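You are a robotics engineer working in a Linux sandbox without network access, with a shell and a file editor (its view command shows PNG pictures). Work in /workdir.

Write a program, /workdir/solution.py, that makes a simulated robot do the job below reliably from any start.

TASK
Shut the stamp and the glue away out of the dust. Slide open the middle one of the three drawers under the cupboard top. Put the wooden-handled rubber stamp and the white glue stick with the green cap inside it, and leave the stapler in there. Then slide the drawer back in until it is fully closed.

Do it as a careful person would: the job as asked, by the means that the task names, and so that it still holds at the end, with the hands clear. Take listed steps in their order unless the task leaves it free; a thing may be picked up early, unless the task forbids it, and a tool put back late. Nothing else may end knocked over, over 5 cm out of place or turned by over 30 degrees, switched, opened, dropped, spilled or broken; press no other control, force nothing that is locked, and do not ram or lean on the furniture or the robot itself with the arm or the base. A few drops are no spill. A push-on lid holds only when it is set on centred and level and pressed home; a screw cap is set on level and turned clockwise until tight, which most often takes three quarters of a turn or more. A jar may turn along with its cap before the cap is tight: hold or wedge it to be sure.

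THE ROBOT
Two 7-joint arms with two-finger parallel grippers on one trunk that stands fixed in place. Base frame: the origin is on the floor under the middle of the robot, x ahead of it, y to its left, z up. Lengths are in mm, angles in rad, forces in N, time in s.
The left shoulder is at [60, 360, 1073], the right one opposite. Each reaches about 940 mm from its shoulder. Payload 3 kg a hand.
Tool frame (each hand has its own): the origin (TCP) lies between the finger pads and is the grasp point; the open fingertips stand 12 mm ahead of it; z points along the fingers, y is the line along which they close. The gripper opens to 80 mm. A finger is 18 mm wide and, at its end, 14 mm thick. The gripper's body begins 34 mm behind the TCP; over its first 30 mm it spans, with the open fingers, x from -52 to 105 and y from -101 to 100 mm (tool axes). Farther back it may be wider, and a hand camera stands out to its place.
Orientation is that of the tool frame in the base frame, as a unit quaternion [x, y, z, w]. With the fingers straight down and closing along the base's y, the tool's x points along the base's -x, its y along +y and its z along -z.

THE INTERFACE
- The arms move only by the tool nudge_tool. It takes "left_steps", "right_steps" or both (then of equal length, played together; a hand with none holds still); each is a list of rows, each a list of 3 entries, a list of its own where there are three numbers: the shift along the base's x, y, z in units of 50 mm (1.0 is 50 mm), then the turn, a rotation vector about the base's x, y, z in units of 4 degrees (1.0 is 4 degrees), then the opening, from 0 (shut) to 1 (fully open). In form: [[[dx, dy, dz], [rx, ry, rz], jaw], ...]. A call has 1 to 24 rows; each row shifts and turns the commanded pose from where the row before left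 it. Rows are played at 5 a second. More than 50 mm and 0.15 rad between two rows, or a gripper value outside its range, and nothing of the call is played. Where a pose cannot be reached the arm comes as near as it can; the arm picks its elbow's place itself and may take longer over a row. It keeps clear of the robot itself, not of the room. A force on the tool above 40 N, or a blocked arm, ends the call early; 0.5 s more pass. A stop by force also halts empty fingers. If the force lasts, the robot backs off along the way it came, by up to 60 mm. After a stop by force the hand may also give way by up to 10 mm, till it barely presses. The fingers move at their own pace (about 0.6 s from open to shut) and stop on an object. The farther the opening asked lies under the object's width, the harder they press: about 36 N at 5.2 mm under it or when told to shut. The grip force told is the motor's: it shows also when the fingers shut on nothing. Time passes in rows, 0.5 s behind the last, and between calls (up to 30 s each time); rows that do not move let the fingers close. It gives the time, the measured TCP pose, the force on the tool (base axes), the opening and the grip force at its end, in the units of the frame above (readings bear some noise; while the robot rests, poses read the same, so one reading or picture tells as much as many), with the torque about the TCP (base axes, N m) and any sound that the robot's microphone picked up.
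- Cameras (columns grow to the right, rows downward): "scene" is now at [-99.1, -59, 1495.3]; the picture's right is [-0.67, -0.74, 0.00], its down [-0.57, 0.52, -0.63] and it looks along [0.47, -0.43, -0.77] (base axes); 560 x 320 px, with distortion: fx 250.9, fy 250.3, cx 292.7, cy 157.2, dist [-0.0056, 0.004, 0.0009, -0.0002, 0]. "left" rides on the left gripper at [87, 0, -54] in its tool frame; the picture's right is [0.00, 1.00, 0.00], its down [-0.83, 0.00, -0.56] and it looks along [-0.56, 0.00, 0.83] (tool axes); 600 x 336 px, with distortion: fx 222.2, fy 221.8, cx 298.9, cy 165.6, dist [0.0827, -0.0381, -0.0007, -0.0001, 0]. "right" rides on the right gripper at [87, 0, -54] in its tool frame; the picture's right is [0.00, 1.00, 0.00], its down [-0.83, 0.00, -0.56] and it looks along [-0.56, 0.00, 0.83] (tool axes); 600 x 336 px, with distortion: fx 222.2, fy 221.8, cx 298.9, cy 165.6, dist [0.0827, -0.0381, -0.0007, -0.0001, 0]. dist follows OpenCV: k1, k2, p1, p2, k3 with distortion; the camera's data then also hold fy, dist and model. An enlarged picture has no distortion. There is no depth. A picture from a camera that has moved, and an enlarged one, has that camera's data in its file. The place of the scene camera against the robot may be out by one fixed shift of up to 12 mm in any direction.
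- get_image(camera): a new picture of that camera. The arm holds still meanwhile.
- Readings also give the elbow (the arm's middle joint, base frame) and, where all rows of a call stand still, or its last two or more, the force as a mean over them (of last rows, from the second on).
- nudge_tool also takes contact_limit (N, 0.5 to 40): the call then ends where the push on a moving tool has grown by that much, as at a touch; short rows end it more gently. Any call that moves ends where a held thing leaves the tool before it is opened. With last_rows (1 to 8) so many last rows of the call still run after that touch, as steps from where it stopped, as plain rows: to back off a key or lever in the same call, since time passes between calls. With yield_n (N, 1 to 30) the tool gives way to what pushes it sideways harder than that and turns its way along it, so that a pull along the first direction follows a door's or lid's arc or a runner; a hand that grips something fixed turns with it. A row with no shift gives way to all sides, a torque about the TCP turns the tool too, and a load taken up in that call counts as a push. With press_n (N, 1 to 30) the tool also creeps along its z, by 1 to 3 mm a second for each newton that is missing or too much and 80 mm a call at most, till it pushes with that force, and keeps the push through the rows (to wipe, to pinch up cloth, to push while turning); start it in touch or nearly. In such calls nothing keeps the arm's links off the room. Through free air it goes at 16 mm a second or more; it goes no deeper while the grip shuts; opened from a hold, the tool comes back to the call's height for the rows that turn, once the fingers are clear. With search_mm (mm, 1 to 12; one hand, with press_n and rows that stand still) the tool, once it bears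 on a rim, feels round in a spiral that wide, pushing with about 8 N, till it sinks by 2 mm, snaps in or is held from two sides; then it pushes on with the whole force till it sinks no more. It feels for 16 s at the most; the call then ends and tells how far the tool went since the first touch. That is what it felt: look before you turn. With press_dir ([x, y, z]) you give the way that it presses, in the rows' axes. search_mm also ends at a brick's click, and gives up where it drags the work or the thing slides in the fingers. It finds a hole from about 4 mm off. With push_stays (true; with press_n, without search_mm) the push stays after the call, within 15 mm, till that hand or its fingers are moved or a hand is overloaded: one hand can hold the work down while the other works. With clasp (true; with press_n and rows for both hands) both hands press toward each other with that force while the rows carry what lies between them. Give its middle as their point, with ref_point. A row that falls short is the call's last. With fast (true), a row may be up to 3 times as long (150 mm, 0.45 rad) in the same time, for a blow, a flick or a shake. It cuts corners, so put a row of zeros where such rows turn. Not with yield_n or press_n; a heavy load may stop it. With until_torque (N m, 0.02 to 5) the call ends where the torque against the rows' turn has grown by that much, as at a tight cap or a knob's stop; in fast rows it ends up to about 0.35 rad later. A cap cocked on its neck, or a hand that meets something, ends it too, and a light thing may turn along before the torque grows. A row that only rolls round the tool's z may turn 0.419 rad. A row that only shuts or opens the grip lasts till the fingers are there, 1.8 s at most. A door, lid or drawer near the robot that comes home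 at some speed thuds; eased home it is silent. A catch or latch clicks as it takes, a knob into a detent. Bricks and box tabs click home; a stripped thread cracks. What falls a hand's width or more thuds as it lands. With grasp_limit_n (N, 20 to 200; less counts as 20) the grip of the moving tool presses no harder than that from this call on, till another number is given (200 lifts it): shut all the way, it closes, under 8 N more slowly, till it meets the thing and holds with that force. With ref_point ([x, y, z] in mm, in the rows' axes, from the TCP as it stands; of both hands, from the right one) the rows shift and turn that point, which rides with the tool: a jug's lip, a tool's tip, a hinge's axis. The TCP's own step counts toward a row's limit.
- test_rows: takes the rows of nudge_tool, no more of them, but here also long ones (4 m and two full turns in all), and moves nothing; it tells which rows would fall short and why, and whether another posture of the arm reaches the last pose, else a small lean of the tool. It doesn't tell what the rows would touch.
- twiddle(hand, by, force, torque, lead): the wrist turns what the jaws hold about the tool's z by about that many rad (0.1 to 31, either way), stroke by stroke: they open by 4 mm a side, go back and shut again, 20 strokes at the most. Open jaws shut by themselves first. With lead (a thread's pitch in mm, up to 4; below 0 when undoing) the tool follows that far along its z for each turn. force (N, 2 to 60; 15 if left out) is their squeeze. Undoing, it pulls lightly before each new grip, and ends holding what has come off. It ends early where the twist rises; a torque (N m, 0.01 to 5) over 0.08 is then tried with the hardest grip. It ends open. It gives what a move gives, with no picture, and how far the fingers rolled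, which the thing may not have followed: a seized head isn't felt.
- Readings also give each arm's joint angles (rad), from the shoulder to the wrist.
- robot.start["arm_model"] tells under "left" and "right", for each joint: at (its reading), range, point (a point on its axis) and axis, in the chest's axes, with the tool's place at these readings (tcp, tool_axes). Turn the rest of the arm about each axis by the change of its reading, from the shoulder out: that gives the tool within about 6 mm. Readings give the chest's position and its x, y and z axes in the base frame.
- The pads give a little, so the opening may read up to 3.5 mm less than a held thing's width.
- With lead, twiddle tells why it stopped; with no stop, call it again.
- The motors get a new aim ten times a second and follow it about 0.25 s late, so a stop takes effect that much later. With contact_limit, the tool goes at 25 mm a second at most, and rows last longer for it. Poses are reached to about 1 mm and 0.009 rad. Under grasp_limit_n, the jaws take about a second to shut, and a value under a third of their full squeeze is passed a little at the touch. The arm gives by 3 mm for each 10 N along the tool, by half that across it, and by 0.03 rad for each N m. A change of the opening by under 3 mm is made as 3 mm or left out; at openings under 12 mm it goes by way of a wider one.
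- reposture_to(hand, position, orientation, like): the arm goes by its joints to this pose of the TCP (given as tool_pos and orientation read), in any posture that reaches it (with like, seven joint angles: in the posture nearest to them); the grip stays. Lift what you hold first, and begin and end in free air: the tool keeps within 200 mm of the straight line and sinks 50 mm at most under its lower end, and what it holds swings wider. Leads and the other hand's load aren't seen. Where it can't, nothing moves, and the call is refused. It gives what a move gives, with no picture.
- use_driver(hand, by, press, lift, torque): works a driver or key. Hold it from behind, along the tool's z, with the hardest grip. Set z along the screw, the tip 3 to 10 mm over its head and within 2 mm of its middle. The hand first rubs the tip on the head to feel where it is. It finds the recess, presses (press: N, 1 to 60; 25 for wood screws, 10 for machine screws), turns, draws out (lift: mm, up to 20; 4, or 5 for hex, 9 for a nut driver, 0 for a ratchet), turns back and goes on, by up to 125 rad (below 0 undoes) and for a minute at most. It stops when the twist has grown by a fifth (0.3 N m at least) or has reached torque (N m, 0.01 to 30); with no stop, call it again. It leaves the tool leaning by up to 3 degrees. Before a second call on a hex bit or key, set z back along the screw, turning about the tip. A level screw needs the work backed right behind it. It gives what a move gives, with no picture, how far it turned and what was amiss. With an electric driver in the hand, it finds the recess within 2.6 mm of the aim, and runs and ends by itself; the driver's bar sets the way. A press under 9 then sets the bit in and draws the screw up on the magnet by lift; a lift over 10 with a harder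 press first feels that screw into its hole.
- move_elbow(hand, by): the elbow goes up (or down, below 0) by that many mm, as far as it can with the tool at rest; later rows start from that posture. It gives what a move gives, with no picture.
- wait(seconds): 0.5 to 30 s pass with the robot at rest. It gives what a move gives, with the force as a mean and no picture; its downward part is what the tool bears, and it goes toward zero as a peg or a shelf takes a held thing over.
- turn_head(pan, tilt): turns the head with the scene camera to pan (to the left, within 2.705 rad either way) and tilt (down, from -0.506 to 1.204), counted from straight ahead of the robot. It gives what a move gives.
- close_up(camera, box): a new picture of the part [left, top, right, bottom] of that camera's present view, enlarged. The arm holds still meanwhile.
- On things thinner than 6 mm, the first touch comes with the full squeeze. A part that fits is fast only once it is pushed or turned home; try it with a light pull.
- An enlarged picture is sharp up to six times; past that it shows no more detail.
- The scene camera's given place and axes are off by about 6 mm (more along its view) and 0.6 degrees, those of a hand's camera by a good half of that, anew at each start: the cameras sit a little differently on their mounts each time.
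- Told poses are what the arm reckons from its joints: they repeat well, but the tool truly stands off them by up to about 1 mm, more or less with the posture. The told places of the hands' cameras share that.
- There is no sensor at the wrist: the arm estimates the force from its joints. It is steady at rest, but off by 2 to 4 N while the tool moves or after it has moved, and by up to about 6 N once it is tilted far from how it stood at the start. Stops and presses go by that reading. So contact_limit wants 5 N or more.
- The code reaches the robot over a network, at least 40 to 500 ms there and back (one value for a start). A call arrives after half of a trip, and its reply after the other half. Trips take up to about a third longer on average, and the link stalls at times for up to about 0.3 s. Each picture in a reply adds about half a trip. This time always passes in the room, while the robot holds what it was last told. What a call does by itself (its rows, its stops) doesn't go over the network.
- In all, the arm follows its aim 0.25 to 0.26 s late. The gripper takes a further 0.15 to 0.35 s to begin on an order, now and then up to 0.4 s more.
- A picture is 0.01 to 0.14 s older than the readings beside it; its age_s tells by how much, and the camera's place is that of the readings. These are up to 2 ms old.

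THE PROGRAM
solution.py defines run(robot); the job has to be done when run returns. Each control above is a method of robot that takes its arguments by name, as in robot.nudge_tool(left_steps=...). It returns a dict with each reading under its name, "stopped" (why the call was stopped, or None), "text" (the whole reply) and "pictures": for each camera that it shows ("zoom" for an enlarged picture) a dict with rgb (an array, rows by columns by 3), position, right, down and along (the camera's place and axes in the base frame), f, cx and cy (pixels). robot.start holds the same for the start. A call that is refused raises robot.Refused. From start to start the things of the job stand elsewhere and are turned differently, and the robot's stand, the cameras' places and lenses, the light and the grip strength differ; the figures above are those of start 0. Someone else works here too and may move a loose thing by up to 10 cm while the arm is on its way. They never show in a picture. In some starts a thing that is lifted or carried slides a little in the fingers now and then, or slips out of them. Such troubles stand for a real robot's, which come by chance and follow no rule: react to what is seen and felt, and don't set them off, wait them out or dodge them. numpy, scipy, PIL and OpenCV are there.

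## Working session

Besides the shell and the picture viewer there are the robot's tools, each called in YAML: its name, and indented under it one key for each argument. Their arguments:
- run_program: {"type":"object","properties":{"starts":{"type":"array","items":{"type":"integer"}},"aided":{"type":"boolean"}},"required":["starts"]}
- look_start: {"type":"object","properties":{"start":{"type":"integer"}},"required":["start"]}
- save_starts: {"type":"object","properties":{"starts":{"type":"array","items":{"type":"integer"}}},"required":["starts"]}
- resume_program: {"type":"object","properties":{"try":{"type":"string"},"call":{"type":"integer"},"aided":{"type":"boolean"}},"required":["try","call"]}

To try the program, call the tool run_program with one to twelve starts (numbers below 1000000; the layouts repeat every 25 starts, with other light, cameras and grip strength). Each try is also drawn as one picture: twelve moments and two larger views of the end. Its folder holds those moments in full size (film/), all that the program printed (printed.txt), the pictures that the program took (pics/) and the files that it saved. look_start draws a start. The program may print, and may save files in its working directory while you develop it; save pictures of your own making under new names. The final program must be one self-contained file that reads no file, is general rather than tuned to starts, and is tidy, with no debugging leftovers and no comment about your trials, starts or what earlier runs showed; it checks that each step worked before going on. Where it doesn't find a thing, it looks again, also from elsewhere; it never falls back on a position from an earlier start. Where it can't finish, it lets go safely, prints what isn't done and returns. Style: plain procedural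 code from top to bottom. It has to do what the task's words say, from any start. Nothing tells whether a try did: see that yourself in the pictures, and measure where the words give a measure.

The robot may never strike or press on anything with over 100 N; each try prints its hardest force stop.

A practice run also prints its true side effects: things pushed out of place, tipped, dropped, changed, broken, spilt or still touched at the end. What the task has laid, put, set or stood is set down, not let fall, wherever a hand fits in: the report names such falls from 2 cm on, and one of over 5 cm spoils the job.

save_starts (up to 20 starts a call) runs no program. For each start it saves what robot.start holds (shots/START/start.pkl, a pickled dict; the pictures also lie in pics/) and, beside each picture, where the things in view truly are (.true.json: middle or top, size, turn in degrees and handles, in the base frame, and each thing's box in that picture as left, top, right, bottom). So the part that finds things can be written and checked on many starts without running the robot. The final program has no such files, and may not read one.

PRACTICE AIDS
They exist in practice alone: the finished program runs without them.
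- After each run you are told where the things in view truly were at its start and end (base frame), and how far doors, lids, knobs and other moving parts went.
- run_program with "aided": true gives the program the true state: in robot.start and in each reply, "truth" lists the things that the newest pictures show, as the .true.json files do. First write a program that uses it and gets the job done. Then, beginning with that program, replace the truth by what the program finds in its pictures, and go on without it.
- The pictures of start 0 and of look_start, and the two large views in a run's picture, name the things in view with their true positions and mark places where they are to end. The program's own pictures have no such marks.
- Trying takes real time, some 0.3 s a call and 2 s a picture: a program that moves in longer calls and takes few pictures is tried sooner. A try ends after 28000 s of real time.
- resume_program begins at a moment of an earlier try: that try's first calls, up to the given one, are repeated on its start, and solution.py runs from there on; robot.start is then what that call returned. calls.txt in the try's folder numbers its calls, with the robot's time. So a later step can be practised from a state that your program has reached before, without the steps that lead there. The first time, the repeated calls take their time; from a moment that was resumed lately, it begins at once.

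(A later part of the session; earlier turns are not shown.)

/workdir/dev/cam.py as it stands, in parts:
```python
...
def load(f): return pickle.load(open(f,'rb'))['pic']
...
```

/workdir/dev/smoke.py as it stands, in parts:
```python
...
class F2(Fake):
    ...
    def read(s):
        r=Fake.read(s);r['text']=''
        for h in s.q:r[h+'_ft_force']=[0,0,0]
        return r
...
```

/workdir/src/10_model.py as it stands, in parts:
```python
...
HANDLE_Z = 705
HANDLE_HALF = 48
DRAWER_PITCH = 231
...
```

```bash
cd /workdir && cat dev/aid_see.py dev/aid_run.py dev/cam.py dev/fake.py dev/smoke.py dev/mp.py; nproc; python3 -c "import cv2, scipy, numpy; print(cv2.__version__, scipy.__version__, numpy.__version__)"
```

```text
# ---------------------------------------------------------------- aided stubs
import pickle
NAMES={'stamp':'rubber stamp','glue':'glue stick'}
COUNT=[0]
def snap(job,tag,camera='right',part=None):
    rb=job['robot']
    r=rb.get_image(camera=camera) if part is None else rb.close_up(camera=camera,box=part)
    pic=r['pictures'][camera if part is None else 'zoom']
    t=r.get('truth'); t=t['things'] if isinstance(t,dict) else t
    T={}
    for a in t or []: T.setdefault(a['name'],{}).update(a)
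    COUNT[0]+=1
    if 'parcel scale' in T and len(job['clutter'])==1: c=T['parcel scale']['centre'];job['clutter'].append(box((c[0]-110,c[0]+110),(c[1]-85,c[1]+85),(800,821)))
    pickle.dump({'pic':pic,'truth':T,'pose':dict(job['pose']),'pulled':job['pulled'],'r':{k:v for k,v in job['state'].items() if k not in('pictures','truth')}},open(f'{COUNT[0]:03d}_{tag}.pkl','wb'))
    for n,m in NAMES.items():
        if m in T:
            a=T[m]; k=(tuple(a['centre']),a['yaw'],a['tilt'])
            if job.setdefault('seen',{}).get(n)!=k and not any(w in tag for w in ('home','_up','_over','shut')): print('  T',tag,job['state']['time'],n,k)
            job['seen'][n]=k
    return T
def adopt(job,T,only=None):
    for n,m in NAMES.items():
        if m in T and only in (None,n): job['place'][n]=np.r_[T[m]['centre'][:2],T[m]['foot_top_z'][0],T[m]['yaw']]
def find_cupboard(job):
    T=snap(job,'home')
    job['handle']=np.array(T['middle cupboard drawer']['handles'][0][:2])
    h=job['handle']
    job['clutter']=[box((h[0]+82,h[0]+140),(h[1]-100,h[1]+50),(800,872))]
    travel(job,'right',np.r_[h+[-40,0],900,0,0,-15]); snap(job,'handle')
def survey(job):
    for i,v in enumerate([(40,-40,990,0,0,12),(40,200,990,-25,0,12),(150,40,1000,0,0,10)]):
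        try: travel(job,'right',np.array(v,float)+np.r_[job['handle'],0,0,0,0])
        except GiveUp as e: print('skip view',i,e); continue
        adopt(job,snap(job,f'survey{i}'))
def look_in_drawer(job,tag='drawer'):
    travel(job,'right',np.r_[job['handle']+[190-job['pulled'],0],920,0,0,-20])
    T=snap(job,tag); a=T['stapler']; print('  stapler',np.array(a['centre'][:2])-job['handle']+[job['pulled'],0],a['yaw'])
    job['stapler']=np.r_[a['centre'][0]+job['pulled'],a['centre'][1],679,75,19,30,a['yaw'],0]
def look_at(job,name,tag):
    T=snap(job,name+'_'+tag)
    if NAMES[name] not in T: return False
    adopt(job,T,name); return True
def LOG(job,hand,aim,reply):
    open('moves.txt','a').write(f"{reply['time']:.1f} {hand} aim {np.round(aim,1).tolist()} at {reply[hand+'_tool_pos']} F {reply[hand+'_ft_force']} open {reply[hand+'_opening']} q {reply[hand+'_joint angles']} stop {reply['stopped']} {[(a['centre'],a['yaw'],a['tilt']) for a in reply.get('truth',[]) if a['name'] in NAMES.values()]}\n")
    if reply['stopped'] and 'as much as was asked' not in str(reply['stopped']): print('  STOP',reply['time'],hand,np.round(aim).tolist(),reply['stopped'])
    if 'sound' in reply['text'] or 'heard' in reply['text']: print('  SOUND',reply['time'],[l for l in reply['text'].split('\n') if 'sound' in l or 'heard' in l])

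def staging_spots(job,name):
    hx,hy=job['handle']
    xy=np.array([(hx+x,hy+y) for x in range(80,340,20) for y in range(-80,220,20)],float)
    room=gaps(np.c_[xy,np.full(len(xy),TOP_Z+5)][:,None],0,[s for s in all_solids(job,name) if s[2]>TOP_Z])
    cost=0.5*np.maximum(np.hypot(xy[:,0]-60,xy[:,1]+360),770)+0.1*np.linalg.norm(xy-job['place'][name][:2],axis=1)-np.minimum(room,58)
    keep=np.argsort(cost+1000*(room<48))[:6]
    sp=np.array([(*xy[i],TOP_Z,yaw) for i in keep for yaw in range(-90,241,30)]);return sp,np.repeat(cost[keep],12)
def put_away(job,name):
    for attempt in range(5):
        go_home(job)
        g,gg,q=grasp_choices(job,name);sp=drawer_spots(job,name)
        way=plan_carry(job,name,g,gg,q,sp,np.zeros(len(sp)),7) if len(g) else None
        if way is None and len(g): way=plan_carry(job,name,g,gg,q,*staging_spots(job,name))
        if way is None: print('no plan',name); return False
        was=job['place'][name].copy()
        go(job,'right',[shifted(way[0],back=LOOK_BACK,z=40),shifted(way[0],back=LOOK_BACK)],GRASP_OPENING)
        moved=False
        for back in (LOOK_BACK,45,0):
            if back<LOOK_BACK: drive(job,'right',[shifted(way[0],back=back)],GRASP_OPENING,mm=10)
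            look_at(job,name,f'b{back}')
            if np.linalg.norm(job['place'][name][:3]-was[:3])>5: moved=True;break
        if moved:
            print('  MOVED',name,back,was,job['place'][name])
            go(job,'right',[shifted(way[0],back=LOOK_BACK),shifted(way[0],back=LOOK_BACK,z=40)],GRASP_OPENING); continue
        w=set_fingers(job,'right',0); print('  grip',w)
        ok=drive(job,'right',[way[1]],0,mm=16); snap(job,name+'_up')
        ok=ok and drive(job,'right',[way[2]],0,mm=24); snap(job,name+'_over')
        ok=ok and drive(job,'right',[shifted(way[3],z=35)],0,mm=16)
        if not ok or job['state']['right_opening']<5:
            print('  LOST',name,job['pose']['right'].round()); job['robot'].wait(seconds=2); snap(job,name+'_lost')
            set_fingers(job,'right',76); go(job,'right',[np.r_[job['pose']['right'][:2],way[1,2],job['pose']['right'][3:]]],76); snap(job,name+'_lost2')
            go_home(job);survey(job)
            if job['seen'][name][2]<5 and job['place'][name][2]>790: continue
            return False
        drive(job,'right',[shifted(way[3],z=-6)],0,mm=2,contact_limit=6)
        print('  down',round(job['pose']['right'][2]-way[3][2],1),bool(job['state']['stopped']),job['state']['right_opening'])
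        set_fingers(job,'right',WIDTH[name]+18)
        go(job,'right',[way[2]],WIDTH[name]+18,mm=20)
        look_at(job,name,'left')
        if way[3,2]<TOP_Z: return True
def run(robot):
    job={'robot':robot,'state':robot.start,'pose':{},'pulled':0,'stapler':None,'clutter':[],'place':{}}
    for hand in ('left','right'): job['pose'][hand]=measured_pose(job,hand,np.zeros(6))
    try:
        go(job,'left',[PARK['left']],80);go(job,'right',[HOME['right']],80);go_home(job)
        find_cupboard(job);survey(job)
        go_home(job)
        far=handle_reach(job);slide_by_handle(job,far)
        if far<260: slide_by_front(job,OPEN_BY)
        go_home(job)
        look_in_drawer(job)
        for name in sorted(job['place'],key=lambda n:job['place'][n][0]): put_away(job,name)
        look_in_drawer(job,'filled')
        if far<260: slide_by_front(job,far)
        slide_by_handle(job,0)
        print('pulled',job['pulled'],'time',job['state']['time'])
        travel(job,'right',np.r_[job['handle']+[-40,0],900,0,0,-15]); snap(job,'shut')
    except GiveUp as e: print('GIVEUP',e)
import numpy as np, cv2, pickle
def load(f): return pickle.load(open(f,'rb'))['pic']
def K(p): return np.array([[p['f'],0,p['cx']],[0,p.get('fy',p['f']),p['cy']],[0,0,1.]])
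def D(p): return np.array(p.get('dist',[0,0,0,0,0]),float)
def A(p): return np.array([p['right'],p['down'],p['along']],float)
def ray(p,u,v):
    n=cv2.undistortPointsIter(np.array([[[u,v]]],float),K(p),D(p),None,None,(3,50,1e-9))[0,0]
    d=A(p).T@np.array([n[0],n[1],1]); return d/np.linalg.norm(d)
def hit(p,u,v,ax,val):
    d=ray(p,u,v); o=np.array(p['position']); return o+d*(val-o[ax])/d[ax]
def proj(p,X):
    c=(np.atleast_2d(X)-p['position'])@A(p).T
    return cv2.projectPoints(c.astype(float),np.zeros(3),np.zeros(3),K(p),D(p))[0][:,0]
def tri(obs):
    M=np.zeros((3,3));b=np.zeros(3)
    for p,u,v in obs:
        d=ray(p,u,v);P=np.eye(3)-np.outer(d,d);M+=P;b+=P@p['position']
    return np.linalg.solve(M,b)
import time,json,glob,pickle
for f in ('10_model','20_motion','40_plan'): exec(open(f'/workdir/src/{f}.py').read())
np.set_printoptions(precision=1,suppress=True,linewidth=220)
def LOG(*a): pass
class Fake:
    def __init__(s,d):
        s.q={h:np.array(d[h+'_joint angles']) for h in ('left','right')};s.open={'left':80,'right':80};s.t=0
    def read(s):
        r={'stopped':None,'time':s.t}
        for h in s.q:
            T=link_frames(s.q[h])[7];M=np.diag(MIRROR[h][:3])
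            r[h+'_joint angles']=s.q[h].tolist();r[h+'_tool_pos']=(M@T[:3,3]).tolist();r[h+'_orientation']=Rotation.from_matrix(M@T[:3,:3]@M).as_quat().tolist();r[h+'_opening']=s.open[h]
        return r
    def nudge_tool(s,left_steps=None,right_steps=None,**k):
        h='left' if left_steps else 'right';rows=left_steps or right_steps
        r=s.read();p=np.array(r[h+'_tool_pos']);R=Rotation.from_quat(r[h+'_orientation'])
        for d,w,j in rows:
            assert np.linalg.norm(d)<=1 and np.linalg.norm(w)*4<8.59
            p=p+np.array(d)*50;R=Rotation.from_rotvec(np.array(w)*4,degrees=True)*R
            a=Rotation.from_matrix(R.as_matrix()@FINGERS_DOWN).as_euler('ZXY',degrees=True)*[1,1,-1]
            s.q[h]=follow(h,s.q[h][None],[np.r_[p,a][None]])[0][0,0]
            s.open[h]=j*80 if j else (10 if h=='right' else 18);s.t+=.2
        return s.read()
    def reposture_to(s,hand,position,orientation,like):
        s.drift=max(getattr(s,'drift',0),np.abs(s.q[hand]-like).max())
        s.q[hand]=follow(hand,np.array([like]),[np.r_[position,0,0,0][None]]*2)[0][0,-1];return s.read()
def truth_of(s):
    T={}
    for f in glob.glob(f'/workdir/shots/{s}/pics/*.true.json'):
        for t in json.load(open(f))['things']:
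            if 'centre' in t: T[t['name']]=t
    return T
def mkjob(s):
    d=pickle.load(open(f'/workdir/shots/{s}/start.pkl','rb'));T=truth_of(s);rb=Fake(d)
    h=np.array(T['middle cupboard drawer']['handles'][0][:2])
    job={'robot':rb,'state':rb.read(),'pose':{},'handle':h,'pulled':0,'stapler':box((h[0]+110,h[0]+260),(h[1]-19,h[1]+19),(649,708)),
      'clutter':[box((h[0]+82,h[0]+140),(h[1]-100,h[1]+50),(800,872))],
      'place':{n:np.r_[T[m]['centre'][:2],800,T[m]['yaw']] for n,m in (('stamp','rubber stamp'),('glue','glue stick'))}}
    for hd in ('left','right'): job['pose'][hd]=measured_pose(job,hd,np.zeros(6))
    return job
import sys,os
exec(open('/workdir/dev/fake.py').read())
exec(open('/workdir/solution.py').read())
os.makedirs('/tmp/smoke',exist_ok=True);os.chdir('/tmp/smoke')
class F2(Fake):
    def __init__(s,n):
        d=pickle.load(open(f'/workdir/shots/{n}/start.pkl','rb'));Fake.__init__(s,d);s.T=truth_of(n);s.start=s.read()
        h=s.T['middle cupboard drawer']['handles'][0];s.T['stapler']={'name':'stapler','centre':[h[0]+186-278,h[1],665],'yaw':0}
    def read(s):
        r=Fake.read(s);r['text']=''
        for h in s.q:r[h+'_ft_force']=[0,0,0]
        return r
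    def get_image(s,camera): return {'pictures':{camera:{}},'truth':list(s.T.values())}
    def wait(s,seconds): return s.read()
for n in map(int,sys.argv[1:]): run(F2(n))
import sys,cv2,numpy as np,pickle
out=sys.argv[1]; cols=int(sys.argv[2]); sc=float(sys.argv[3]); ims=[]
for f in sys.argv[4:]:
    im = pickle.load(open(f,'rb'))['pic']['rgb'][:,:,::-1] if f.endswith('.pkl') else cv2.imread(f)
    im=cv2.resize(im,None,fx=sc,fy=sc,interpolation=cv2.INTER_CUBIC)
    cv2.putText(im,f.split('/')[-1],(5,15),0,0.5,(0,255,255),1); ims.append(im)
H=max(i.shape[0] for i in ims)+4; W=max(i.shape[1] for i in ims)+4
ims=[cv2.copyMakeBorder(i,0,H-i.shape[0],0,W-i.shape[1],0) for i in ims]
while len(ims)%cols: ims.append(np.zeros_like(ims[0]))
cv2.imwrite(out,np.vstack([np.hstack(ims[i:i+cols]) for i in range(0,len(ims),cols)]))
2
4.12.0 1.16.1 2.3.5
```

```bash
cd /workdir && ls runs/014_start2 runs/014_start17 && python3 dev/mp.py /tmp/a.png 3 1 runs/014_start2/*home.pkl runs/014_start2/*handle.pkl runs/014_start2/*survey*.pkl runs/014_start2/*drawer.pkl runs/014_start2/*b95.pkl runs/014_start2/*b45.pkl runs/014_start2/*filled.pkl runs/014_start2/*shut.pkl
```

```text
runs/014_start17:
001_home.pkl
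002_handle.pkl
003_survey0.pkl
004_survey1.pkl
005_survey2.pkl
006_drawer.pkl
007_glue_b95.pkl
008_glue_b45.pkl
009_glue_b0.pkl
010_glue_up.pkl
011_glue_over.pkl
012_glue_left.pkl
013_stamp_b95.pkl
014_stamp_b45.pkl
015_stamp_b0.pkl
016_stamp_up.pkl
017_stamp_over.pkl
018_stamp_left.pkl
019_stamp_b95.pkl
020_stamp_b45.pkl
021_stamp_b0.pkl
022_stamp_up.pkl
023_stamp_over.pkl
024_stamp_left.pkl
025_filled.pkl
026_shut.pkl
calls.txt
film
film.png
moves.txt
pics
printed.txt
solution.py

runs/014_start2:
001_home.pkl
002_handle.pkl
003_survey0.pkl
004_survey1.pkl
005_survey2.pkl
006_drawer.pkl
007_glue_b95.pkl
008_glue_b45.pkl
009_glue_b0.pkl
010_glue_up.pkl
011_glue_over.pkl
012_glue_left.pkl
013_stamp_b95.pkl
014_stamp_b45.pkl
015_stamp_b0.pkl
016_stamp_up.pkl
017_stamp_over.pkl
018_stamp_left.pkl
019_stamp_b95.pkl
020_stamp_b45.pkl
021_stamp_b0.pkl
022_stamp_up.pkl
023_stamp_over.pkl
024_stamp_left.pkl
025_filled.pkl
026_shut.pkl
calls.txt
film
film.png
moves.txt
pics
printed.txt
solution.py
```

View /tmp/a.png

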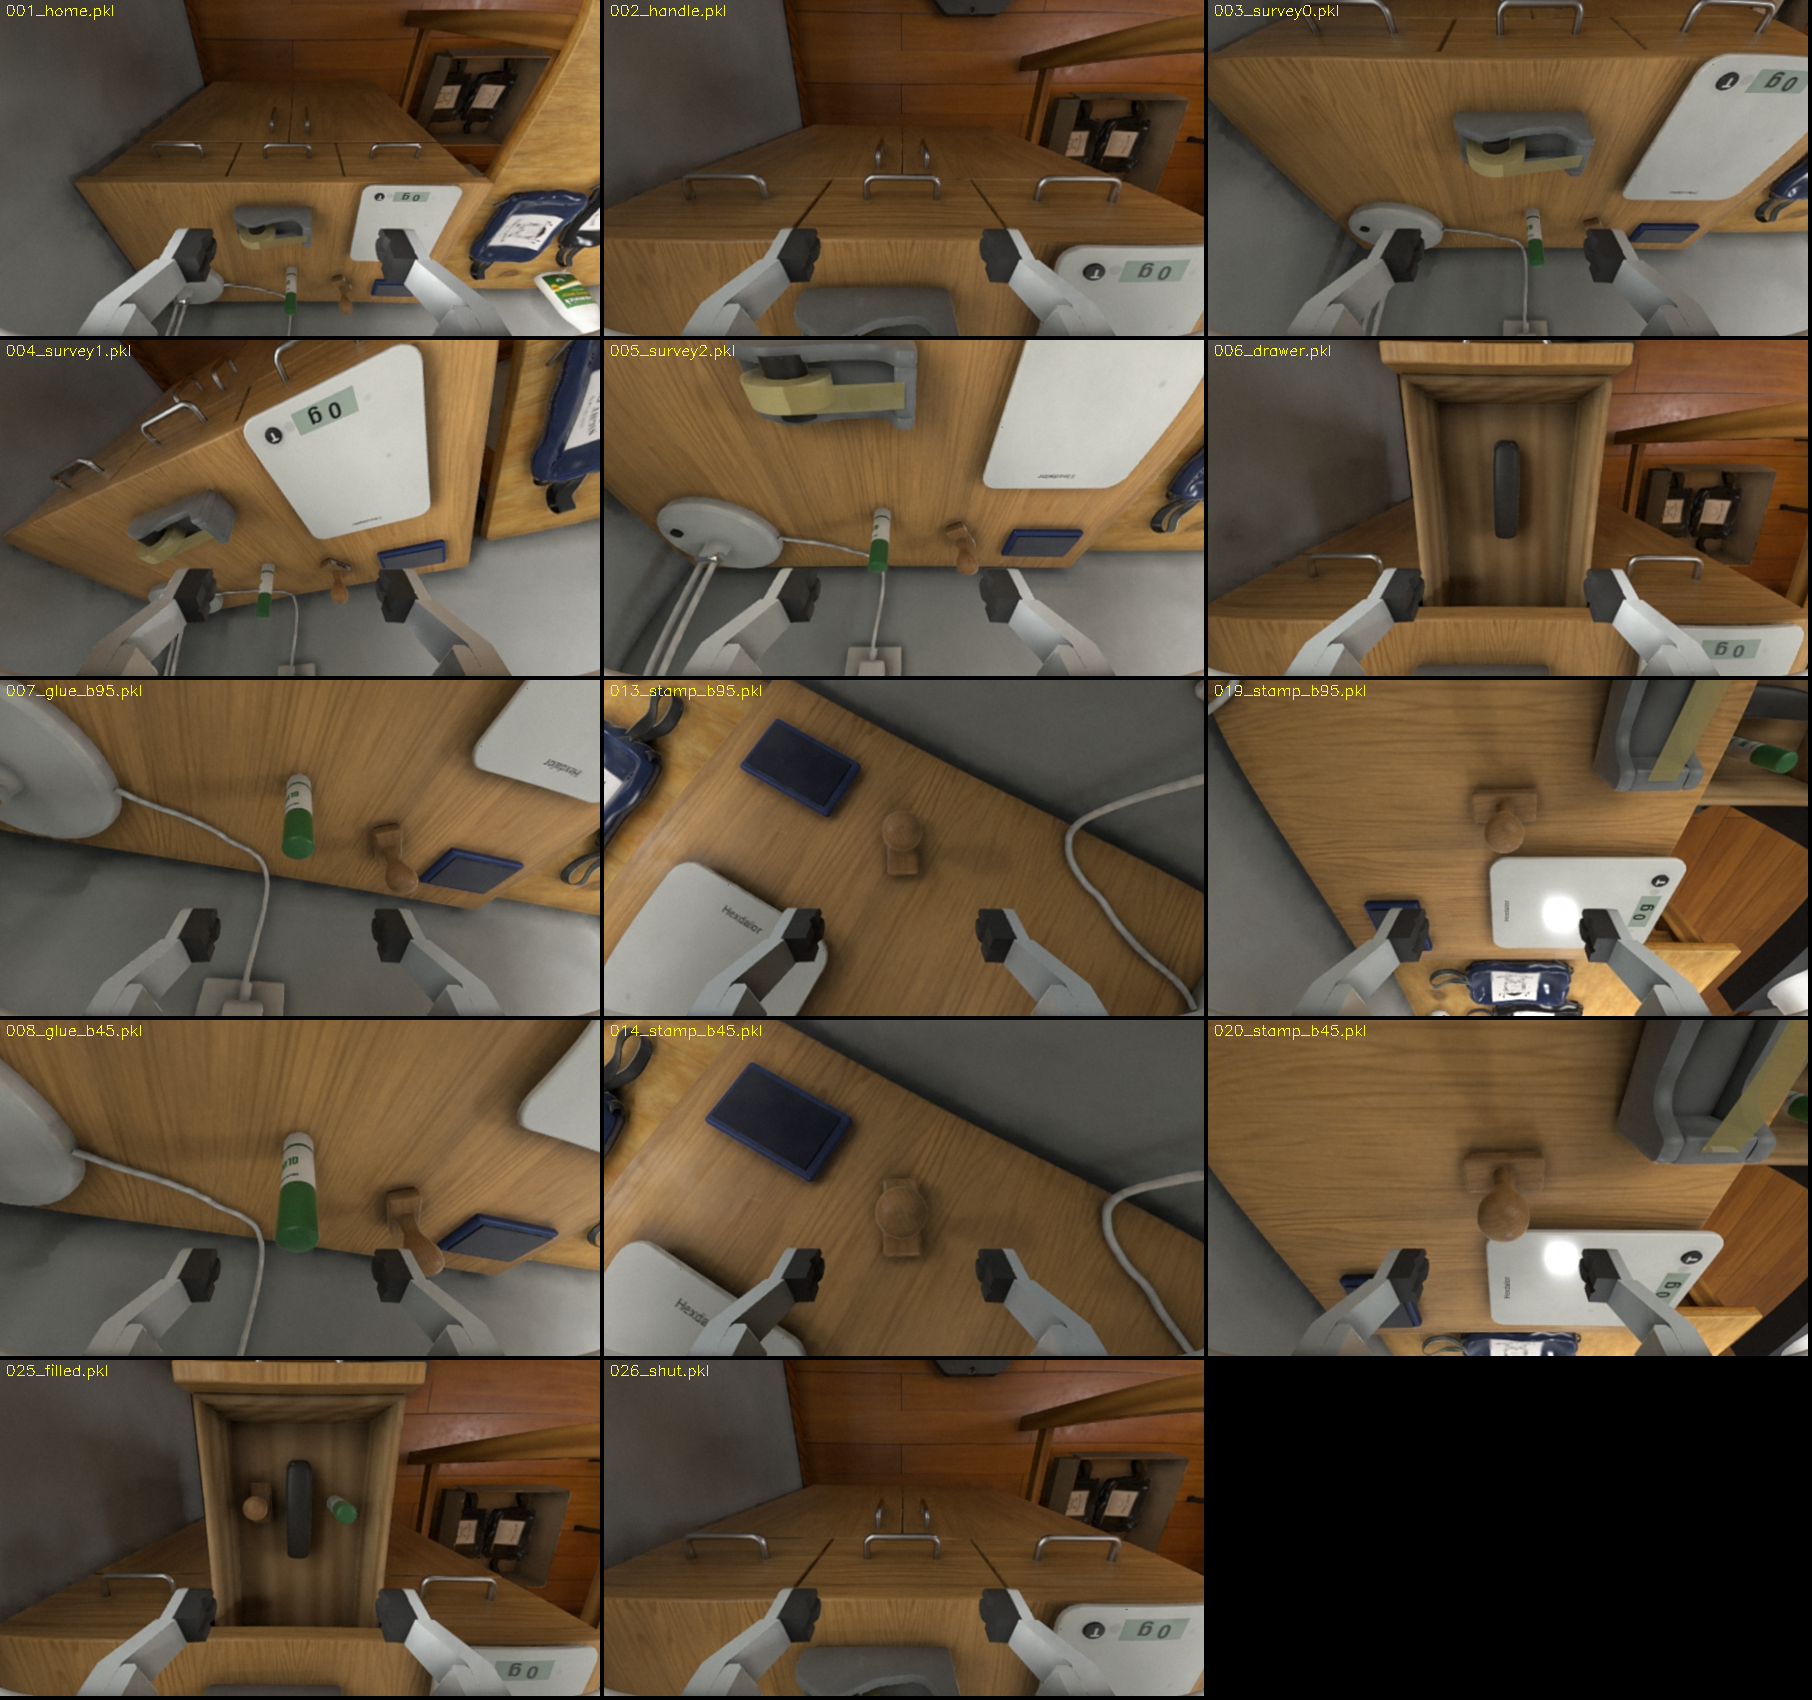

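```bash
cd /workdir && cat > src/30_see.py <<'EOF'

# ---------------------------------------------------------------- pictures

FINGER_OUTLINE = np.array([(160, 220), (228, 220), (228, 285), (165, 336), (0, 336), (0, 315), (70, 295)])


def ramp(values, low, high):
    """-1 at low, +1 at high."""
    return np.clip((2 * values - low - high) / (high - low), -1, 1).astype(np.float32)


def make_view(picture):
    """Undistort a picture of the hand camera, and rate how well each pixel suits each material."""
    lens = np.array([[picture["f"], 0, picture["cx"]], [0, picture["fy"], picture["cy"]], [0, 0, 1]])
    rgb = np.asarray(picture["rgb"], np.float32)
    free = np.ones(rgb.shape[:2], np.float32)
    cv2.fillPoly(free, [FINGER_OUTLINE, FINGER_OUTLINE * [-1, 1] + [rgb.shape[1], 0]], 0)
    rgb, free = (cv2.undistort(image, lens, np.array(picture["dist"], float)) for image in (rgb, free))
    free = cv2.erode(free, np.ones((3, 3)), borderValue=0) > 0.99
    red, green, blue = cv2.split(cv2.GaussianBlur(rgb, (0, 0), 0.8) + 1)
    warmth = (red - blue) / red
    soft = cv2.split((cv2.GaussianBlur(rgb, (0, 0), 1.2) / 255) ** 1.5)
    hue = np.degrees(np.arctan2(soft[0] - soft[1], soft[1] - soft[2]))
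    wood = np.minimum(ramp(warmth, 0.22, 0.38), ramp(red / green, 1.1, 1.2))
    oak = free & (wood > 0) & (hue > 36) & (hue < 56)
    usual = np.median(hue[oak]) if oak.any() else 45
    around = cv2.medianBlur(np.uint8(np.where(oak, hue, usual) * 4 + 0.5), 121) / 4
    rates = {"wood": wood,
             "beech": np.minimum(np.minimum(ramp(hue - around, 0.8, 3.6), ramp(hue - around, 14, 10)), wood),
             "green": ramp((green - np.maximum(red, blue)) / green, 0.05, 0.3),
             "white": np.minimum(ramp(warmth, 0.38, 0.22), ramp(green, 25, 50)),
             "metal": ramp(warmth, 0.55, 0.1)}
    view = {name: rate * free for name, rate in rates.items()}
    view.update(free=free.astype(np.float32), light=green, eye=np.array(picture["position"], np.float32),
                matrix=np.float32(lens @ [picture["right"], picture["down"], picture["along"]]), rgb=rgb)
    return view
EOF
cat > dev/v0.py <<'EOF'
import sys,glob,pickle,time,os
for f in ('10_model','30_see'): exec(open(f'/workdir/src/{f}.py').read())
np.set_printoptions(precision=1,suppress=True,linewidth=220)
def ld(f):
    d=pickle.load(open(f,'rb'));d['v']=make_view(d['pic']);return d
def tile(ims,cols,out,sc=1):
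    ims=[cv2.resize(i,None,fx=sc,fy=sc,interpolation=cv2.INTER_AREA if sc<1 else cv2.INTER_CUBIC) for i in ims]
    while len(ims)%cols: ims.append(np.zeros_like(ims[0]))
    cv2.imwrite(out,np.vstack([np.hstack(ims[i:i+cols]) for i in range(0,len(ims),cols)]))
def bgr(v): return np.ascontiguousarray(np.uint8(v['rgb'])[:,:,::-1])
def grey(m): return cv2.cvtColor(np.uint8(127.5+127*m),cv2.COLOR_GRAY2BGR)
EOF
cat > dev/v1.py <<'EOF'
exec(open('/workdir/dev/v0.py').read())
ims=[]
for f in sys.argv[2:]:
    v=ld(f)['v'];ims+=[bgr(v),grey(v[sys.argv[1]])]
tile(ims,4,'/tmp/a.png',0.8)
EOF
python3 dev/v1.py beech runs/014_start{2,4,5,6,7,8,12,17}/*survey2.pkl $(for s in 4 5 6 7 8 12; do ls runs/014_start$s/*stamp_b95.pkl | head -1; done)
```

```text
(no output)
```

View /tmp/a.png

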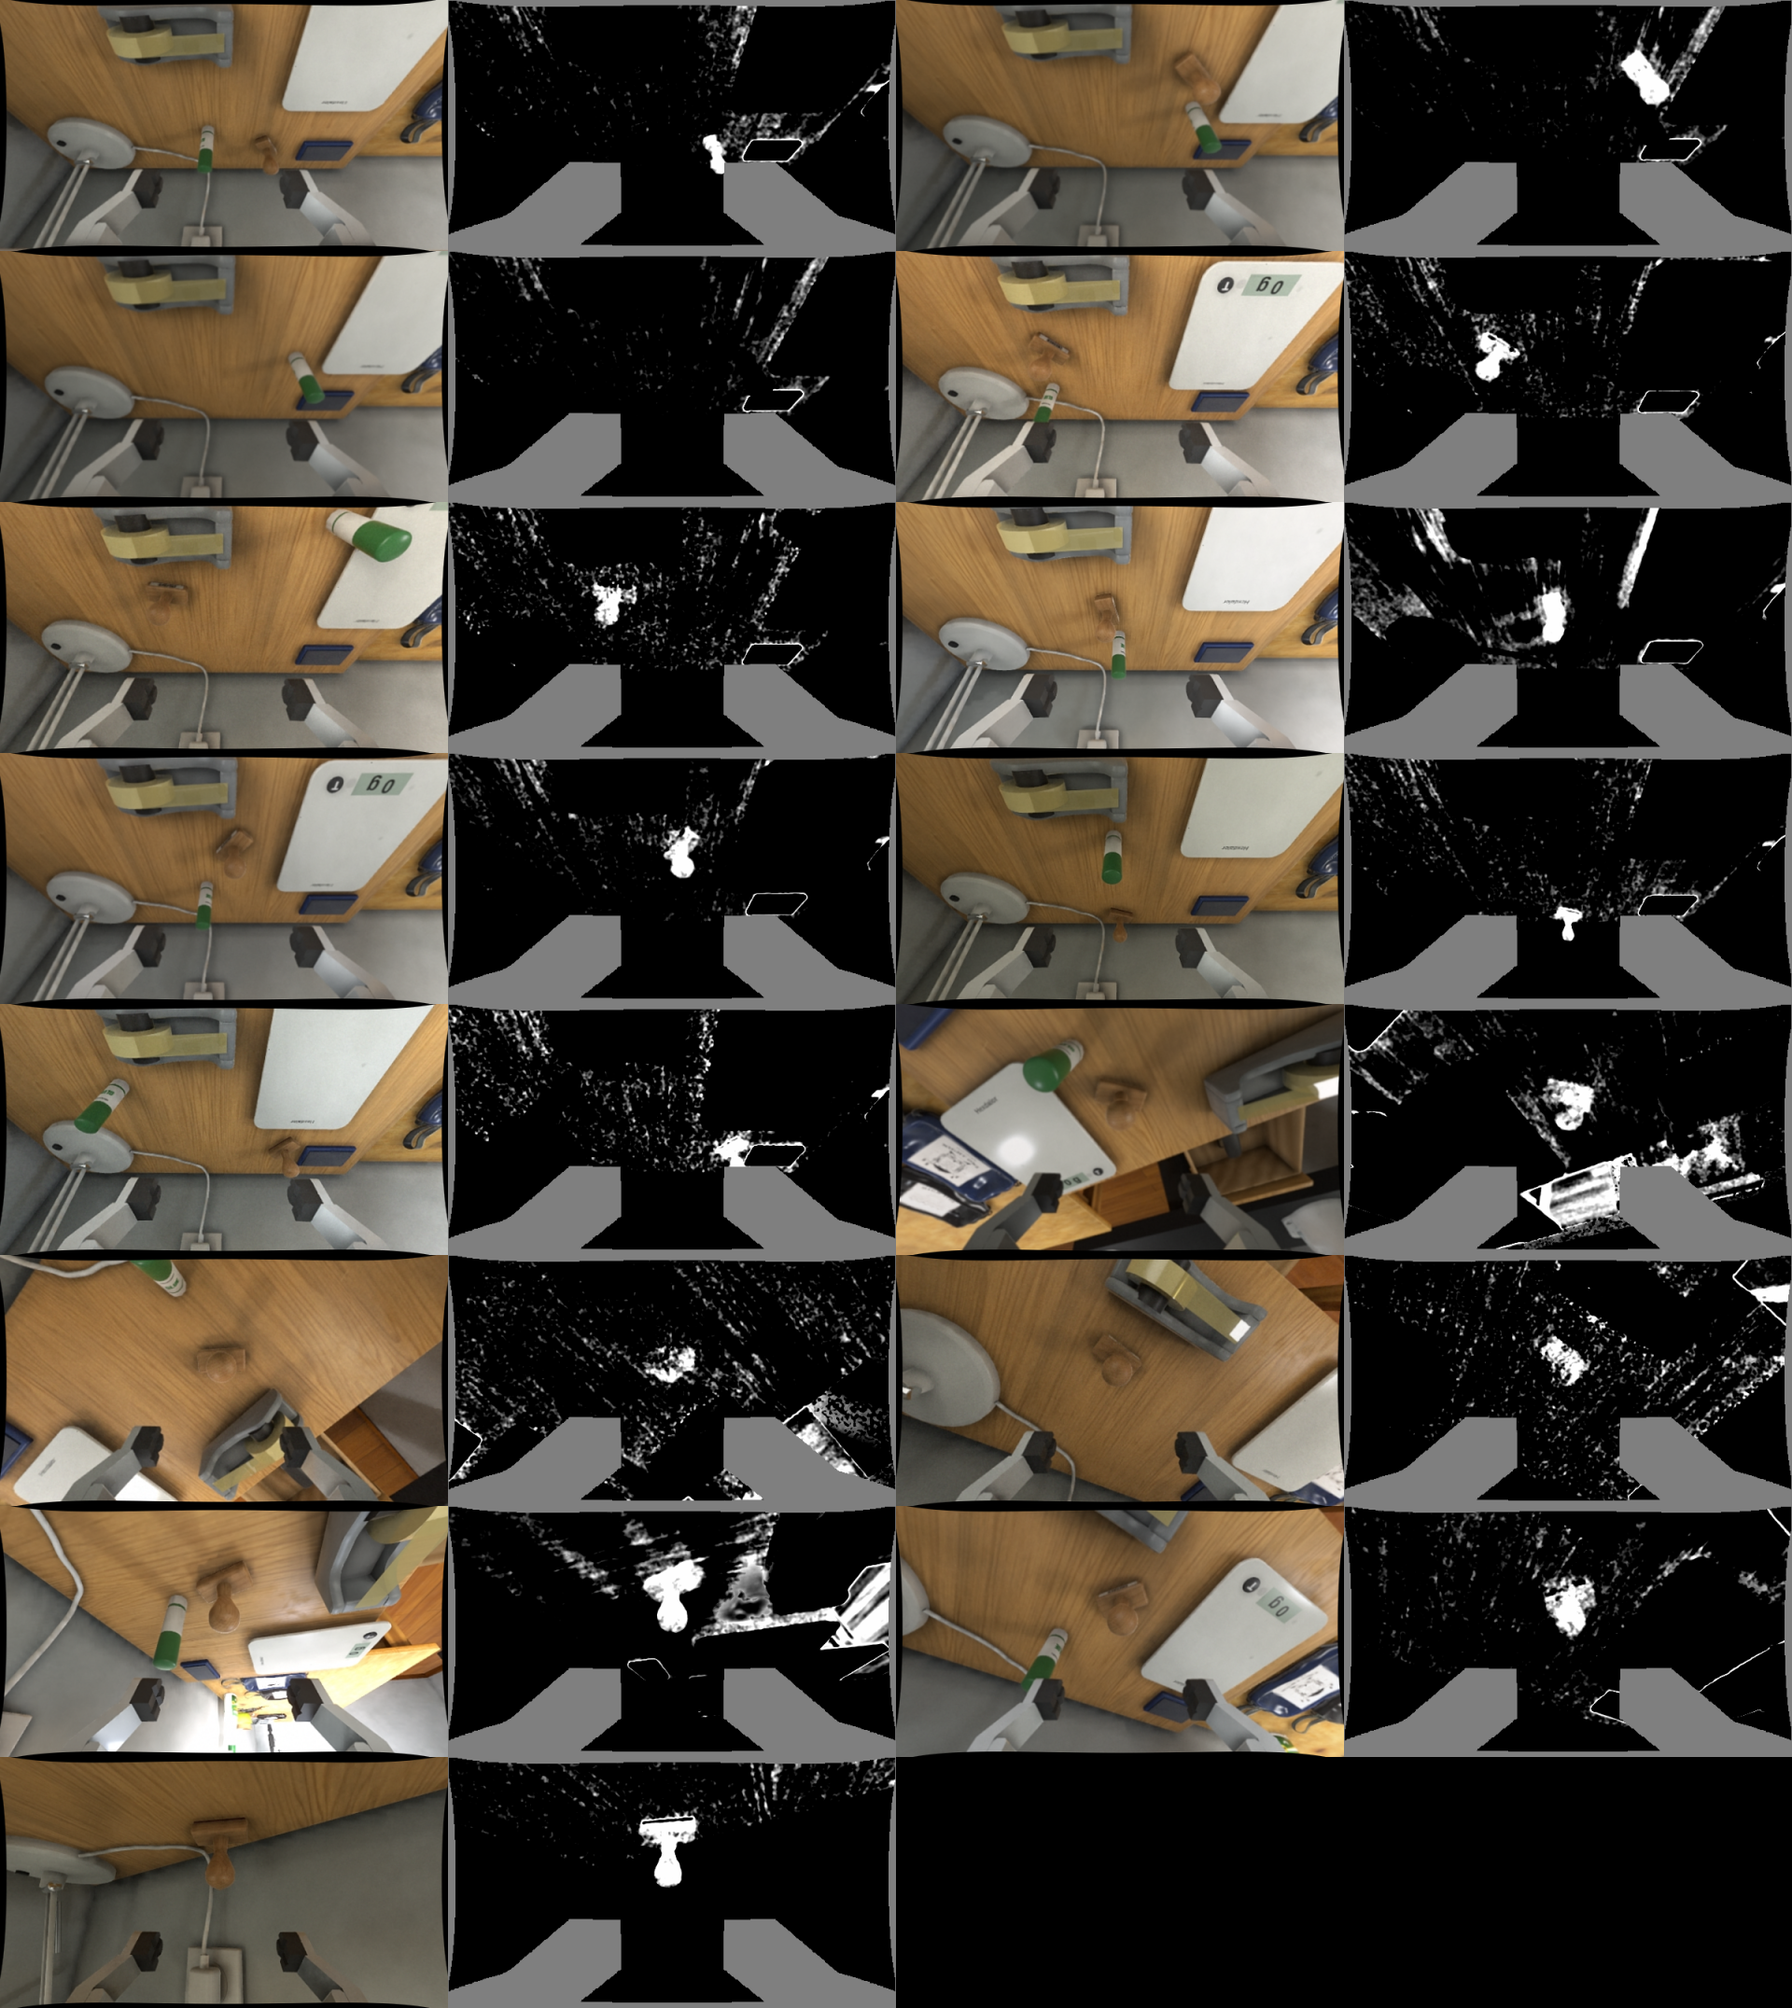

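```bash
cd /workdir && cat >> src/30_see.py <<'EOF'


def sample(view, layer, points):
    """The values of one of the view's layers where the points show in it; zero outside the picture."""
    u, v, depth = np.moveaxis((np.float32(points) - view["eye"]) @ view["matrix"].T, -1, 0)
    depth = np.where(depth > 10, depth, np.float32(1e-6))
    u, v = (np.clip(w / depth, -9, 9999).reshape(-1, points.shape[-2]) for w in (u, v))
    return cv2.remap(view[layer], u, v, cv2.INTER_LINEAR).reshape(depth.shape)


def grid(*spans):
    """All combinations of the values, one a row."""
    return np.stack(np.meshgrid(*spans, indexing="ij"), -1).reshape(-1, len(spans)).astype(float)


# ---------------------------------------------------------------- finding the handles

def handle_match(view, spots):
    """For each spot (x, y), how much more a handle there looks like metal than what lies beside it."""
    bar = grid([0], np.linspace(-38, 38, 9), [0])
    posts = grid([10, 16, 22], [-HANDLE_HALF, HANDLE_HALF], [0])
    middles = np.c_[spots, np.full(len(spots), HANDLE_Z)][:, None]
    match = 0
    for line, side in ((bar, [11, 0, 0]), (posts, [0, 13, 0])):
        on, left, right = (sample(view, "metal", middles + line + k * np.array(side)) for k in (0, -1, 1))
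        seen = np.minimum(sample(view, "free", middles + line + side), sample(view, "free", middles + line - side))
        match = match + ((on - np.maximum(left, right)) * seen).mean(1) / 2
    return match


def fit_handle(view, guess, reach):
    """The handle's place within reach of a guess, to half a mm, and how well it matches."""
    spots = guess + grid(*[np.arange(-reach, reach + 0.1, 0.5)] * 2)
    match = handle_match(view, spots)
    return spots[match > match.max() - 0.15 * abs(match.max()) - 1e-6].mean(0), match.max()


def spot_drawers(view):
    """Where the middle one of three handles in a row is, roughly, and how well the worst of them matches."""
    spots = grid(np.arange(400, 850, 3), np.arange(-560, 120, 4))
    matches = np.array([np.concatenate([handle_match(view, part + [0, k * DRAWER_PITCH]) for part in np.array_split(spots, 4)])
                        for k in (-1, 0, 1)])
    best = (matches.sum(0) + matches.min(0)).argmax()
    return spots[best], matches[:, best].min()
EOF
cat > dev/v2.py <<'EOF'
exec(open('/workdir/dev/v0.py').read())
for r in sorted(glob.glob('/workdir/runs/*/001_home.pkl')):
    d=ld(r);h=np.array(d['truth']['middle cupboard drawer']['handles'][0][:2]);t=time.time()
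    s,m=spot_drawers(d['v']);t=time.time()-t
    out=f"{r.split('/')[-2]:12s} {s-h} {m:.2f} {t:.1f}s"
    for tag in ('handle','shut'):
      for f in glob.glob(os.path.dirname(r)+f'/*_{tag}.pkl'):
        v=ld(f)['v']
        for k in (-1,0,1):
            p,m=fit_handle(v,s+[0,k*231],14);out+=f" | {p-h-[0,k*231]} {m:.2f}"
    print(out)
EOF
python3 dev/v2.py
```

```text
008_start0   [-3. -5.] 1.10 0.3s | [-0.7 -7.8] 1.02 | [-0.5 -4.6] 1.53 | [ 0.9 -1.6] 1.67
009_start0   [-3. -5.] 1.15 0.3s | [-1.3 -7.9] 1.01 | [-0.7 -4.5] 1.54 | [ 0.5 -1.6] 1.66
010_start0   [-3. -5.] 1.15 0.3s | [-1.3 -7.9] 1.01 | [-0.7 -4.5] 1.54 | [ 0.5 -1.6] 1.66
010_start1   [-3.  3.] 0.83 0.3s | [-1.7  3.1] 1.08 | [-2.   4.1] 1.21 | [-1.3  6.4] 1.37
012_start2   [ 1. -3.] 0.90 0.3s | [-1.9  1.6] 1.18 | [-0.6 -2.2] 1.37 | [ 1.2 -6.5] 1.48
012_start3   [5. 7.] 0.58 0.3s | [2.6 4.5] 1.14 | [2.7 5.4] 1.21 | [4.2 8.7] 1.18 | [2.5 5.1] 1.13 | [2.9 5.7] 1.26 | [3.9 9. ] 1.28
012_start4   [-3.  3.] 1.07 0.3s
012_start5   [-3. -1.] 0.92 0.3s
012_start6   [ 6. -3.] 0.90 0.3s
012_start7   [-8.  1.] 0.86 0.3s
013_start10  [-2.  1.] 1.02 0.3s
013_start11  [ 0. -5.] 1.24 0.3s
013_start12  [ 3. -1.] 0.72 0.4s
013_start2   [ 1. -3.] 0.89 0.3s
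013_start4   [-3.  3.] 1.04 0.4s
013_start5   [-3. -1.] 0.92 0.3s
013_start6   [ 6. -3.] 0.87 0.3s
013_start7   [-8.  1.] 0.87 0.4s
013_start8   [0. 5.] 1.09 0.3s
013_start9   [-6. -1.] 1.26 0.3s
014_start12  [ 3. -1.] 0.80 0.3s | [-0.2 -1.7] 1.10 | [ 0.7 -3.5] 1.12 | [ 2.6 -4.1] 1.39 | [-0.6 -2.3] 1.03 | [ 0.6 -3.2] 1.15 | [ 2.5 -4.2] 1.50
014_start17  [-2.  1.] 1.10 0.3s | [-1.6 -0.7] 1.15 | [-0.5  1.1] 1.41 | [1.2 3.1] 1.57 | [-1.6 -0.9] 1.13 | [-0.4  1.3] 1.38 | [1.6 3.7] 1.61
014_start2   [ 1. -3.] 0.90 0.3s | [-2.   1.7] 1.22 | [-0.6 -2.2] 1.38 | [ 1.1 -6.9] 1.48 | [-2.  2.] 1.18 | [-0.7 -2.4] 1.40 | [ 0.9 -6.8] 1.52
014_start4   [-3.  3.] 1.07 0.4s | [-4.5  3.3] 1.23 | [-2.8  1.7] 1.24 | [-0.5  1. ] 1.54 | [-4.9  3.7] 1.19 | [-3.1  1.8] 1.28 | [-0.7  0.6] 1.53
014_start5   [-3. -1.] 0.92 0.4s | [-3.9 -2.7] 1.13 | [-2.9 -1.9] 1.27 | [-1.2 -2.4] 1.52 | [-3.9 -1.9] 1.18 | [-2.9 -1.7] 1.19 | [-1.5 -2.3] 1.42
014_start6   [ 6. -3.] 0.90 0.3s | [ 1.9 -5.2] 1.19 | [ 3.  -3.3] 1.26 | [ 4.7 -1.7] 1.31 | [ 2.  -4.9] 1.18 | [ 3.2 -3.8] 1.27 | [ 4.5 -1.6] 1.35
014_start7   [-8.  1.] 0.86 0.4s | [-5.1 -1.3] 1.09 | [-5.3  1.4] 1.36 | [-3.9  4.5] 1.57 | [-5.1 -1.5] 1.01 | [-4.9  1.7] 1.33 | [-3.6  5.3] 1.54
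014_start8   [0. 5.] 1.09 0.3s | [0.4 2.2] 1.19 | [0.2 3. ] 1.39 | [0.7 4.4] 1.47 | [0.9 2.1] 1.21 | [0.3 2.6] 1.41 | [1.3 4. ] 1.43
```

```bash
cd /workdir && cat > dev/v3.py <<'EOF'
exec(open('/workdir/dev/v0.py').read())
ims=[]
for r in ['010_start0','010_start1','012_start3']+[f'014_start{s}' for s in (2,4,5,6,7,8,12,17)]:
    d=ld(glob.glob(f'/workdir/runs/{r}/*_handle.pkl')[0]);v=d['v']
    R=Rotation.from_quat(d['r']['right_orientation']).as_matrix();t=np.array(d['r']['right_tool_pos'])
    print(r,R.T@(v['eye']-t),(R.T@d['pic']['along']).round(3).tolist(),d['pic']['f'],d['pic']['cx'],d['pic']['cy'])
    im=cv2.resize(bgr(v),None,fx=4,fy=4,interpolation=cv2.INTER_CUBIC)
    for p in grid([-9,9],[-54,-40,40,54],[-8,12]):
        u=v['matrix']@(R@p+t-v['eye']);cv2.circle(im,tuple(np.int32((u[:2]/u[2]+.5)*4)),2,(0,255,0) if p[2]>0 else (0,0,255),-1)
    ims.append(np.hstack([im[840:1200,620:940],im[840:1200,1460:1780]]))
tile(ims,3,'/tmp/a.png',1)
EOF
python3 dev/v3.py
```

```text
010_start0 [ 86.   -0.4 -53.8] [-0.562, -0.001, 0.827] 222.2 298.9 165.6
010_start1 [ 86.9   1.3 -54.1] [-0.563, -0.001, 0.826] 222.2 298.9 165.6
012_start3 [ 86.3   0.6 -53.7] [-0.564, -0.0, 0.825] 222.2 298.9 165.6
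014_start2 [ 85.7   0.1 -54.2] [-0.561, -0.003, 0.828] 222.2 298.9 165.6
014_start4 [ 85.5   0.5 -54. ] [-0.563, 0.0, 0.826] 222.2 298.9 165.6
014_start5 [ 87.8   0.4 -53.8] [-0.565, 0.001, 0.825] 222.2 298.9 165.6
014_start6 [ 85.8  -0.6 -54.5] [-0.562, -0.001, 0.827] 222.2 298.9 165.6
014_start7 [ 87.3   0.4 -53.6] [-0.563, 0.001, 0.827] 222.2 298.9 165.6
014_start8 [ 85.9  -0.  -53.9] [-0.563, -0.0, 0.826] 222.2 298.9 165.6
014_start12 [ 87.6  -0.1 -53.5] [-0.561, -0.0, 0.827] 222.2 298.9 165.6
014_start17 [ 85.5   0.4 -53.5] [-0.564, -0.002, 0.826] 222.2 298.9 165.6
```

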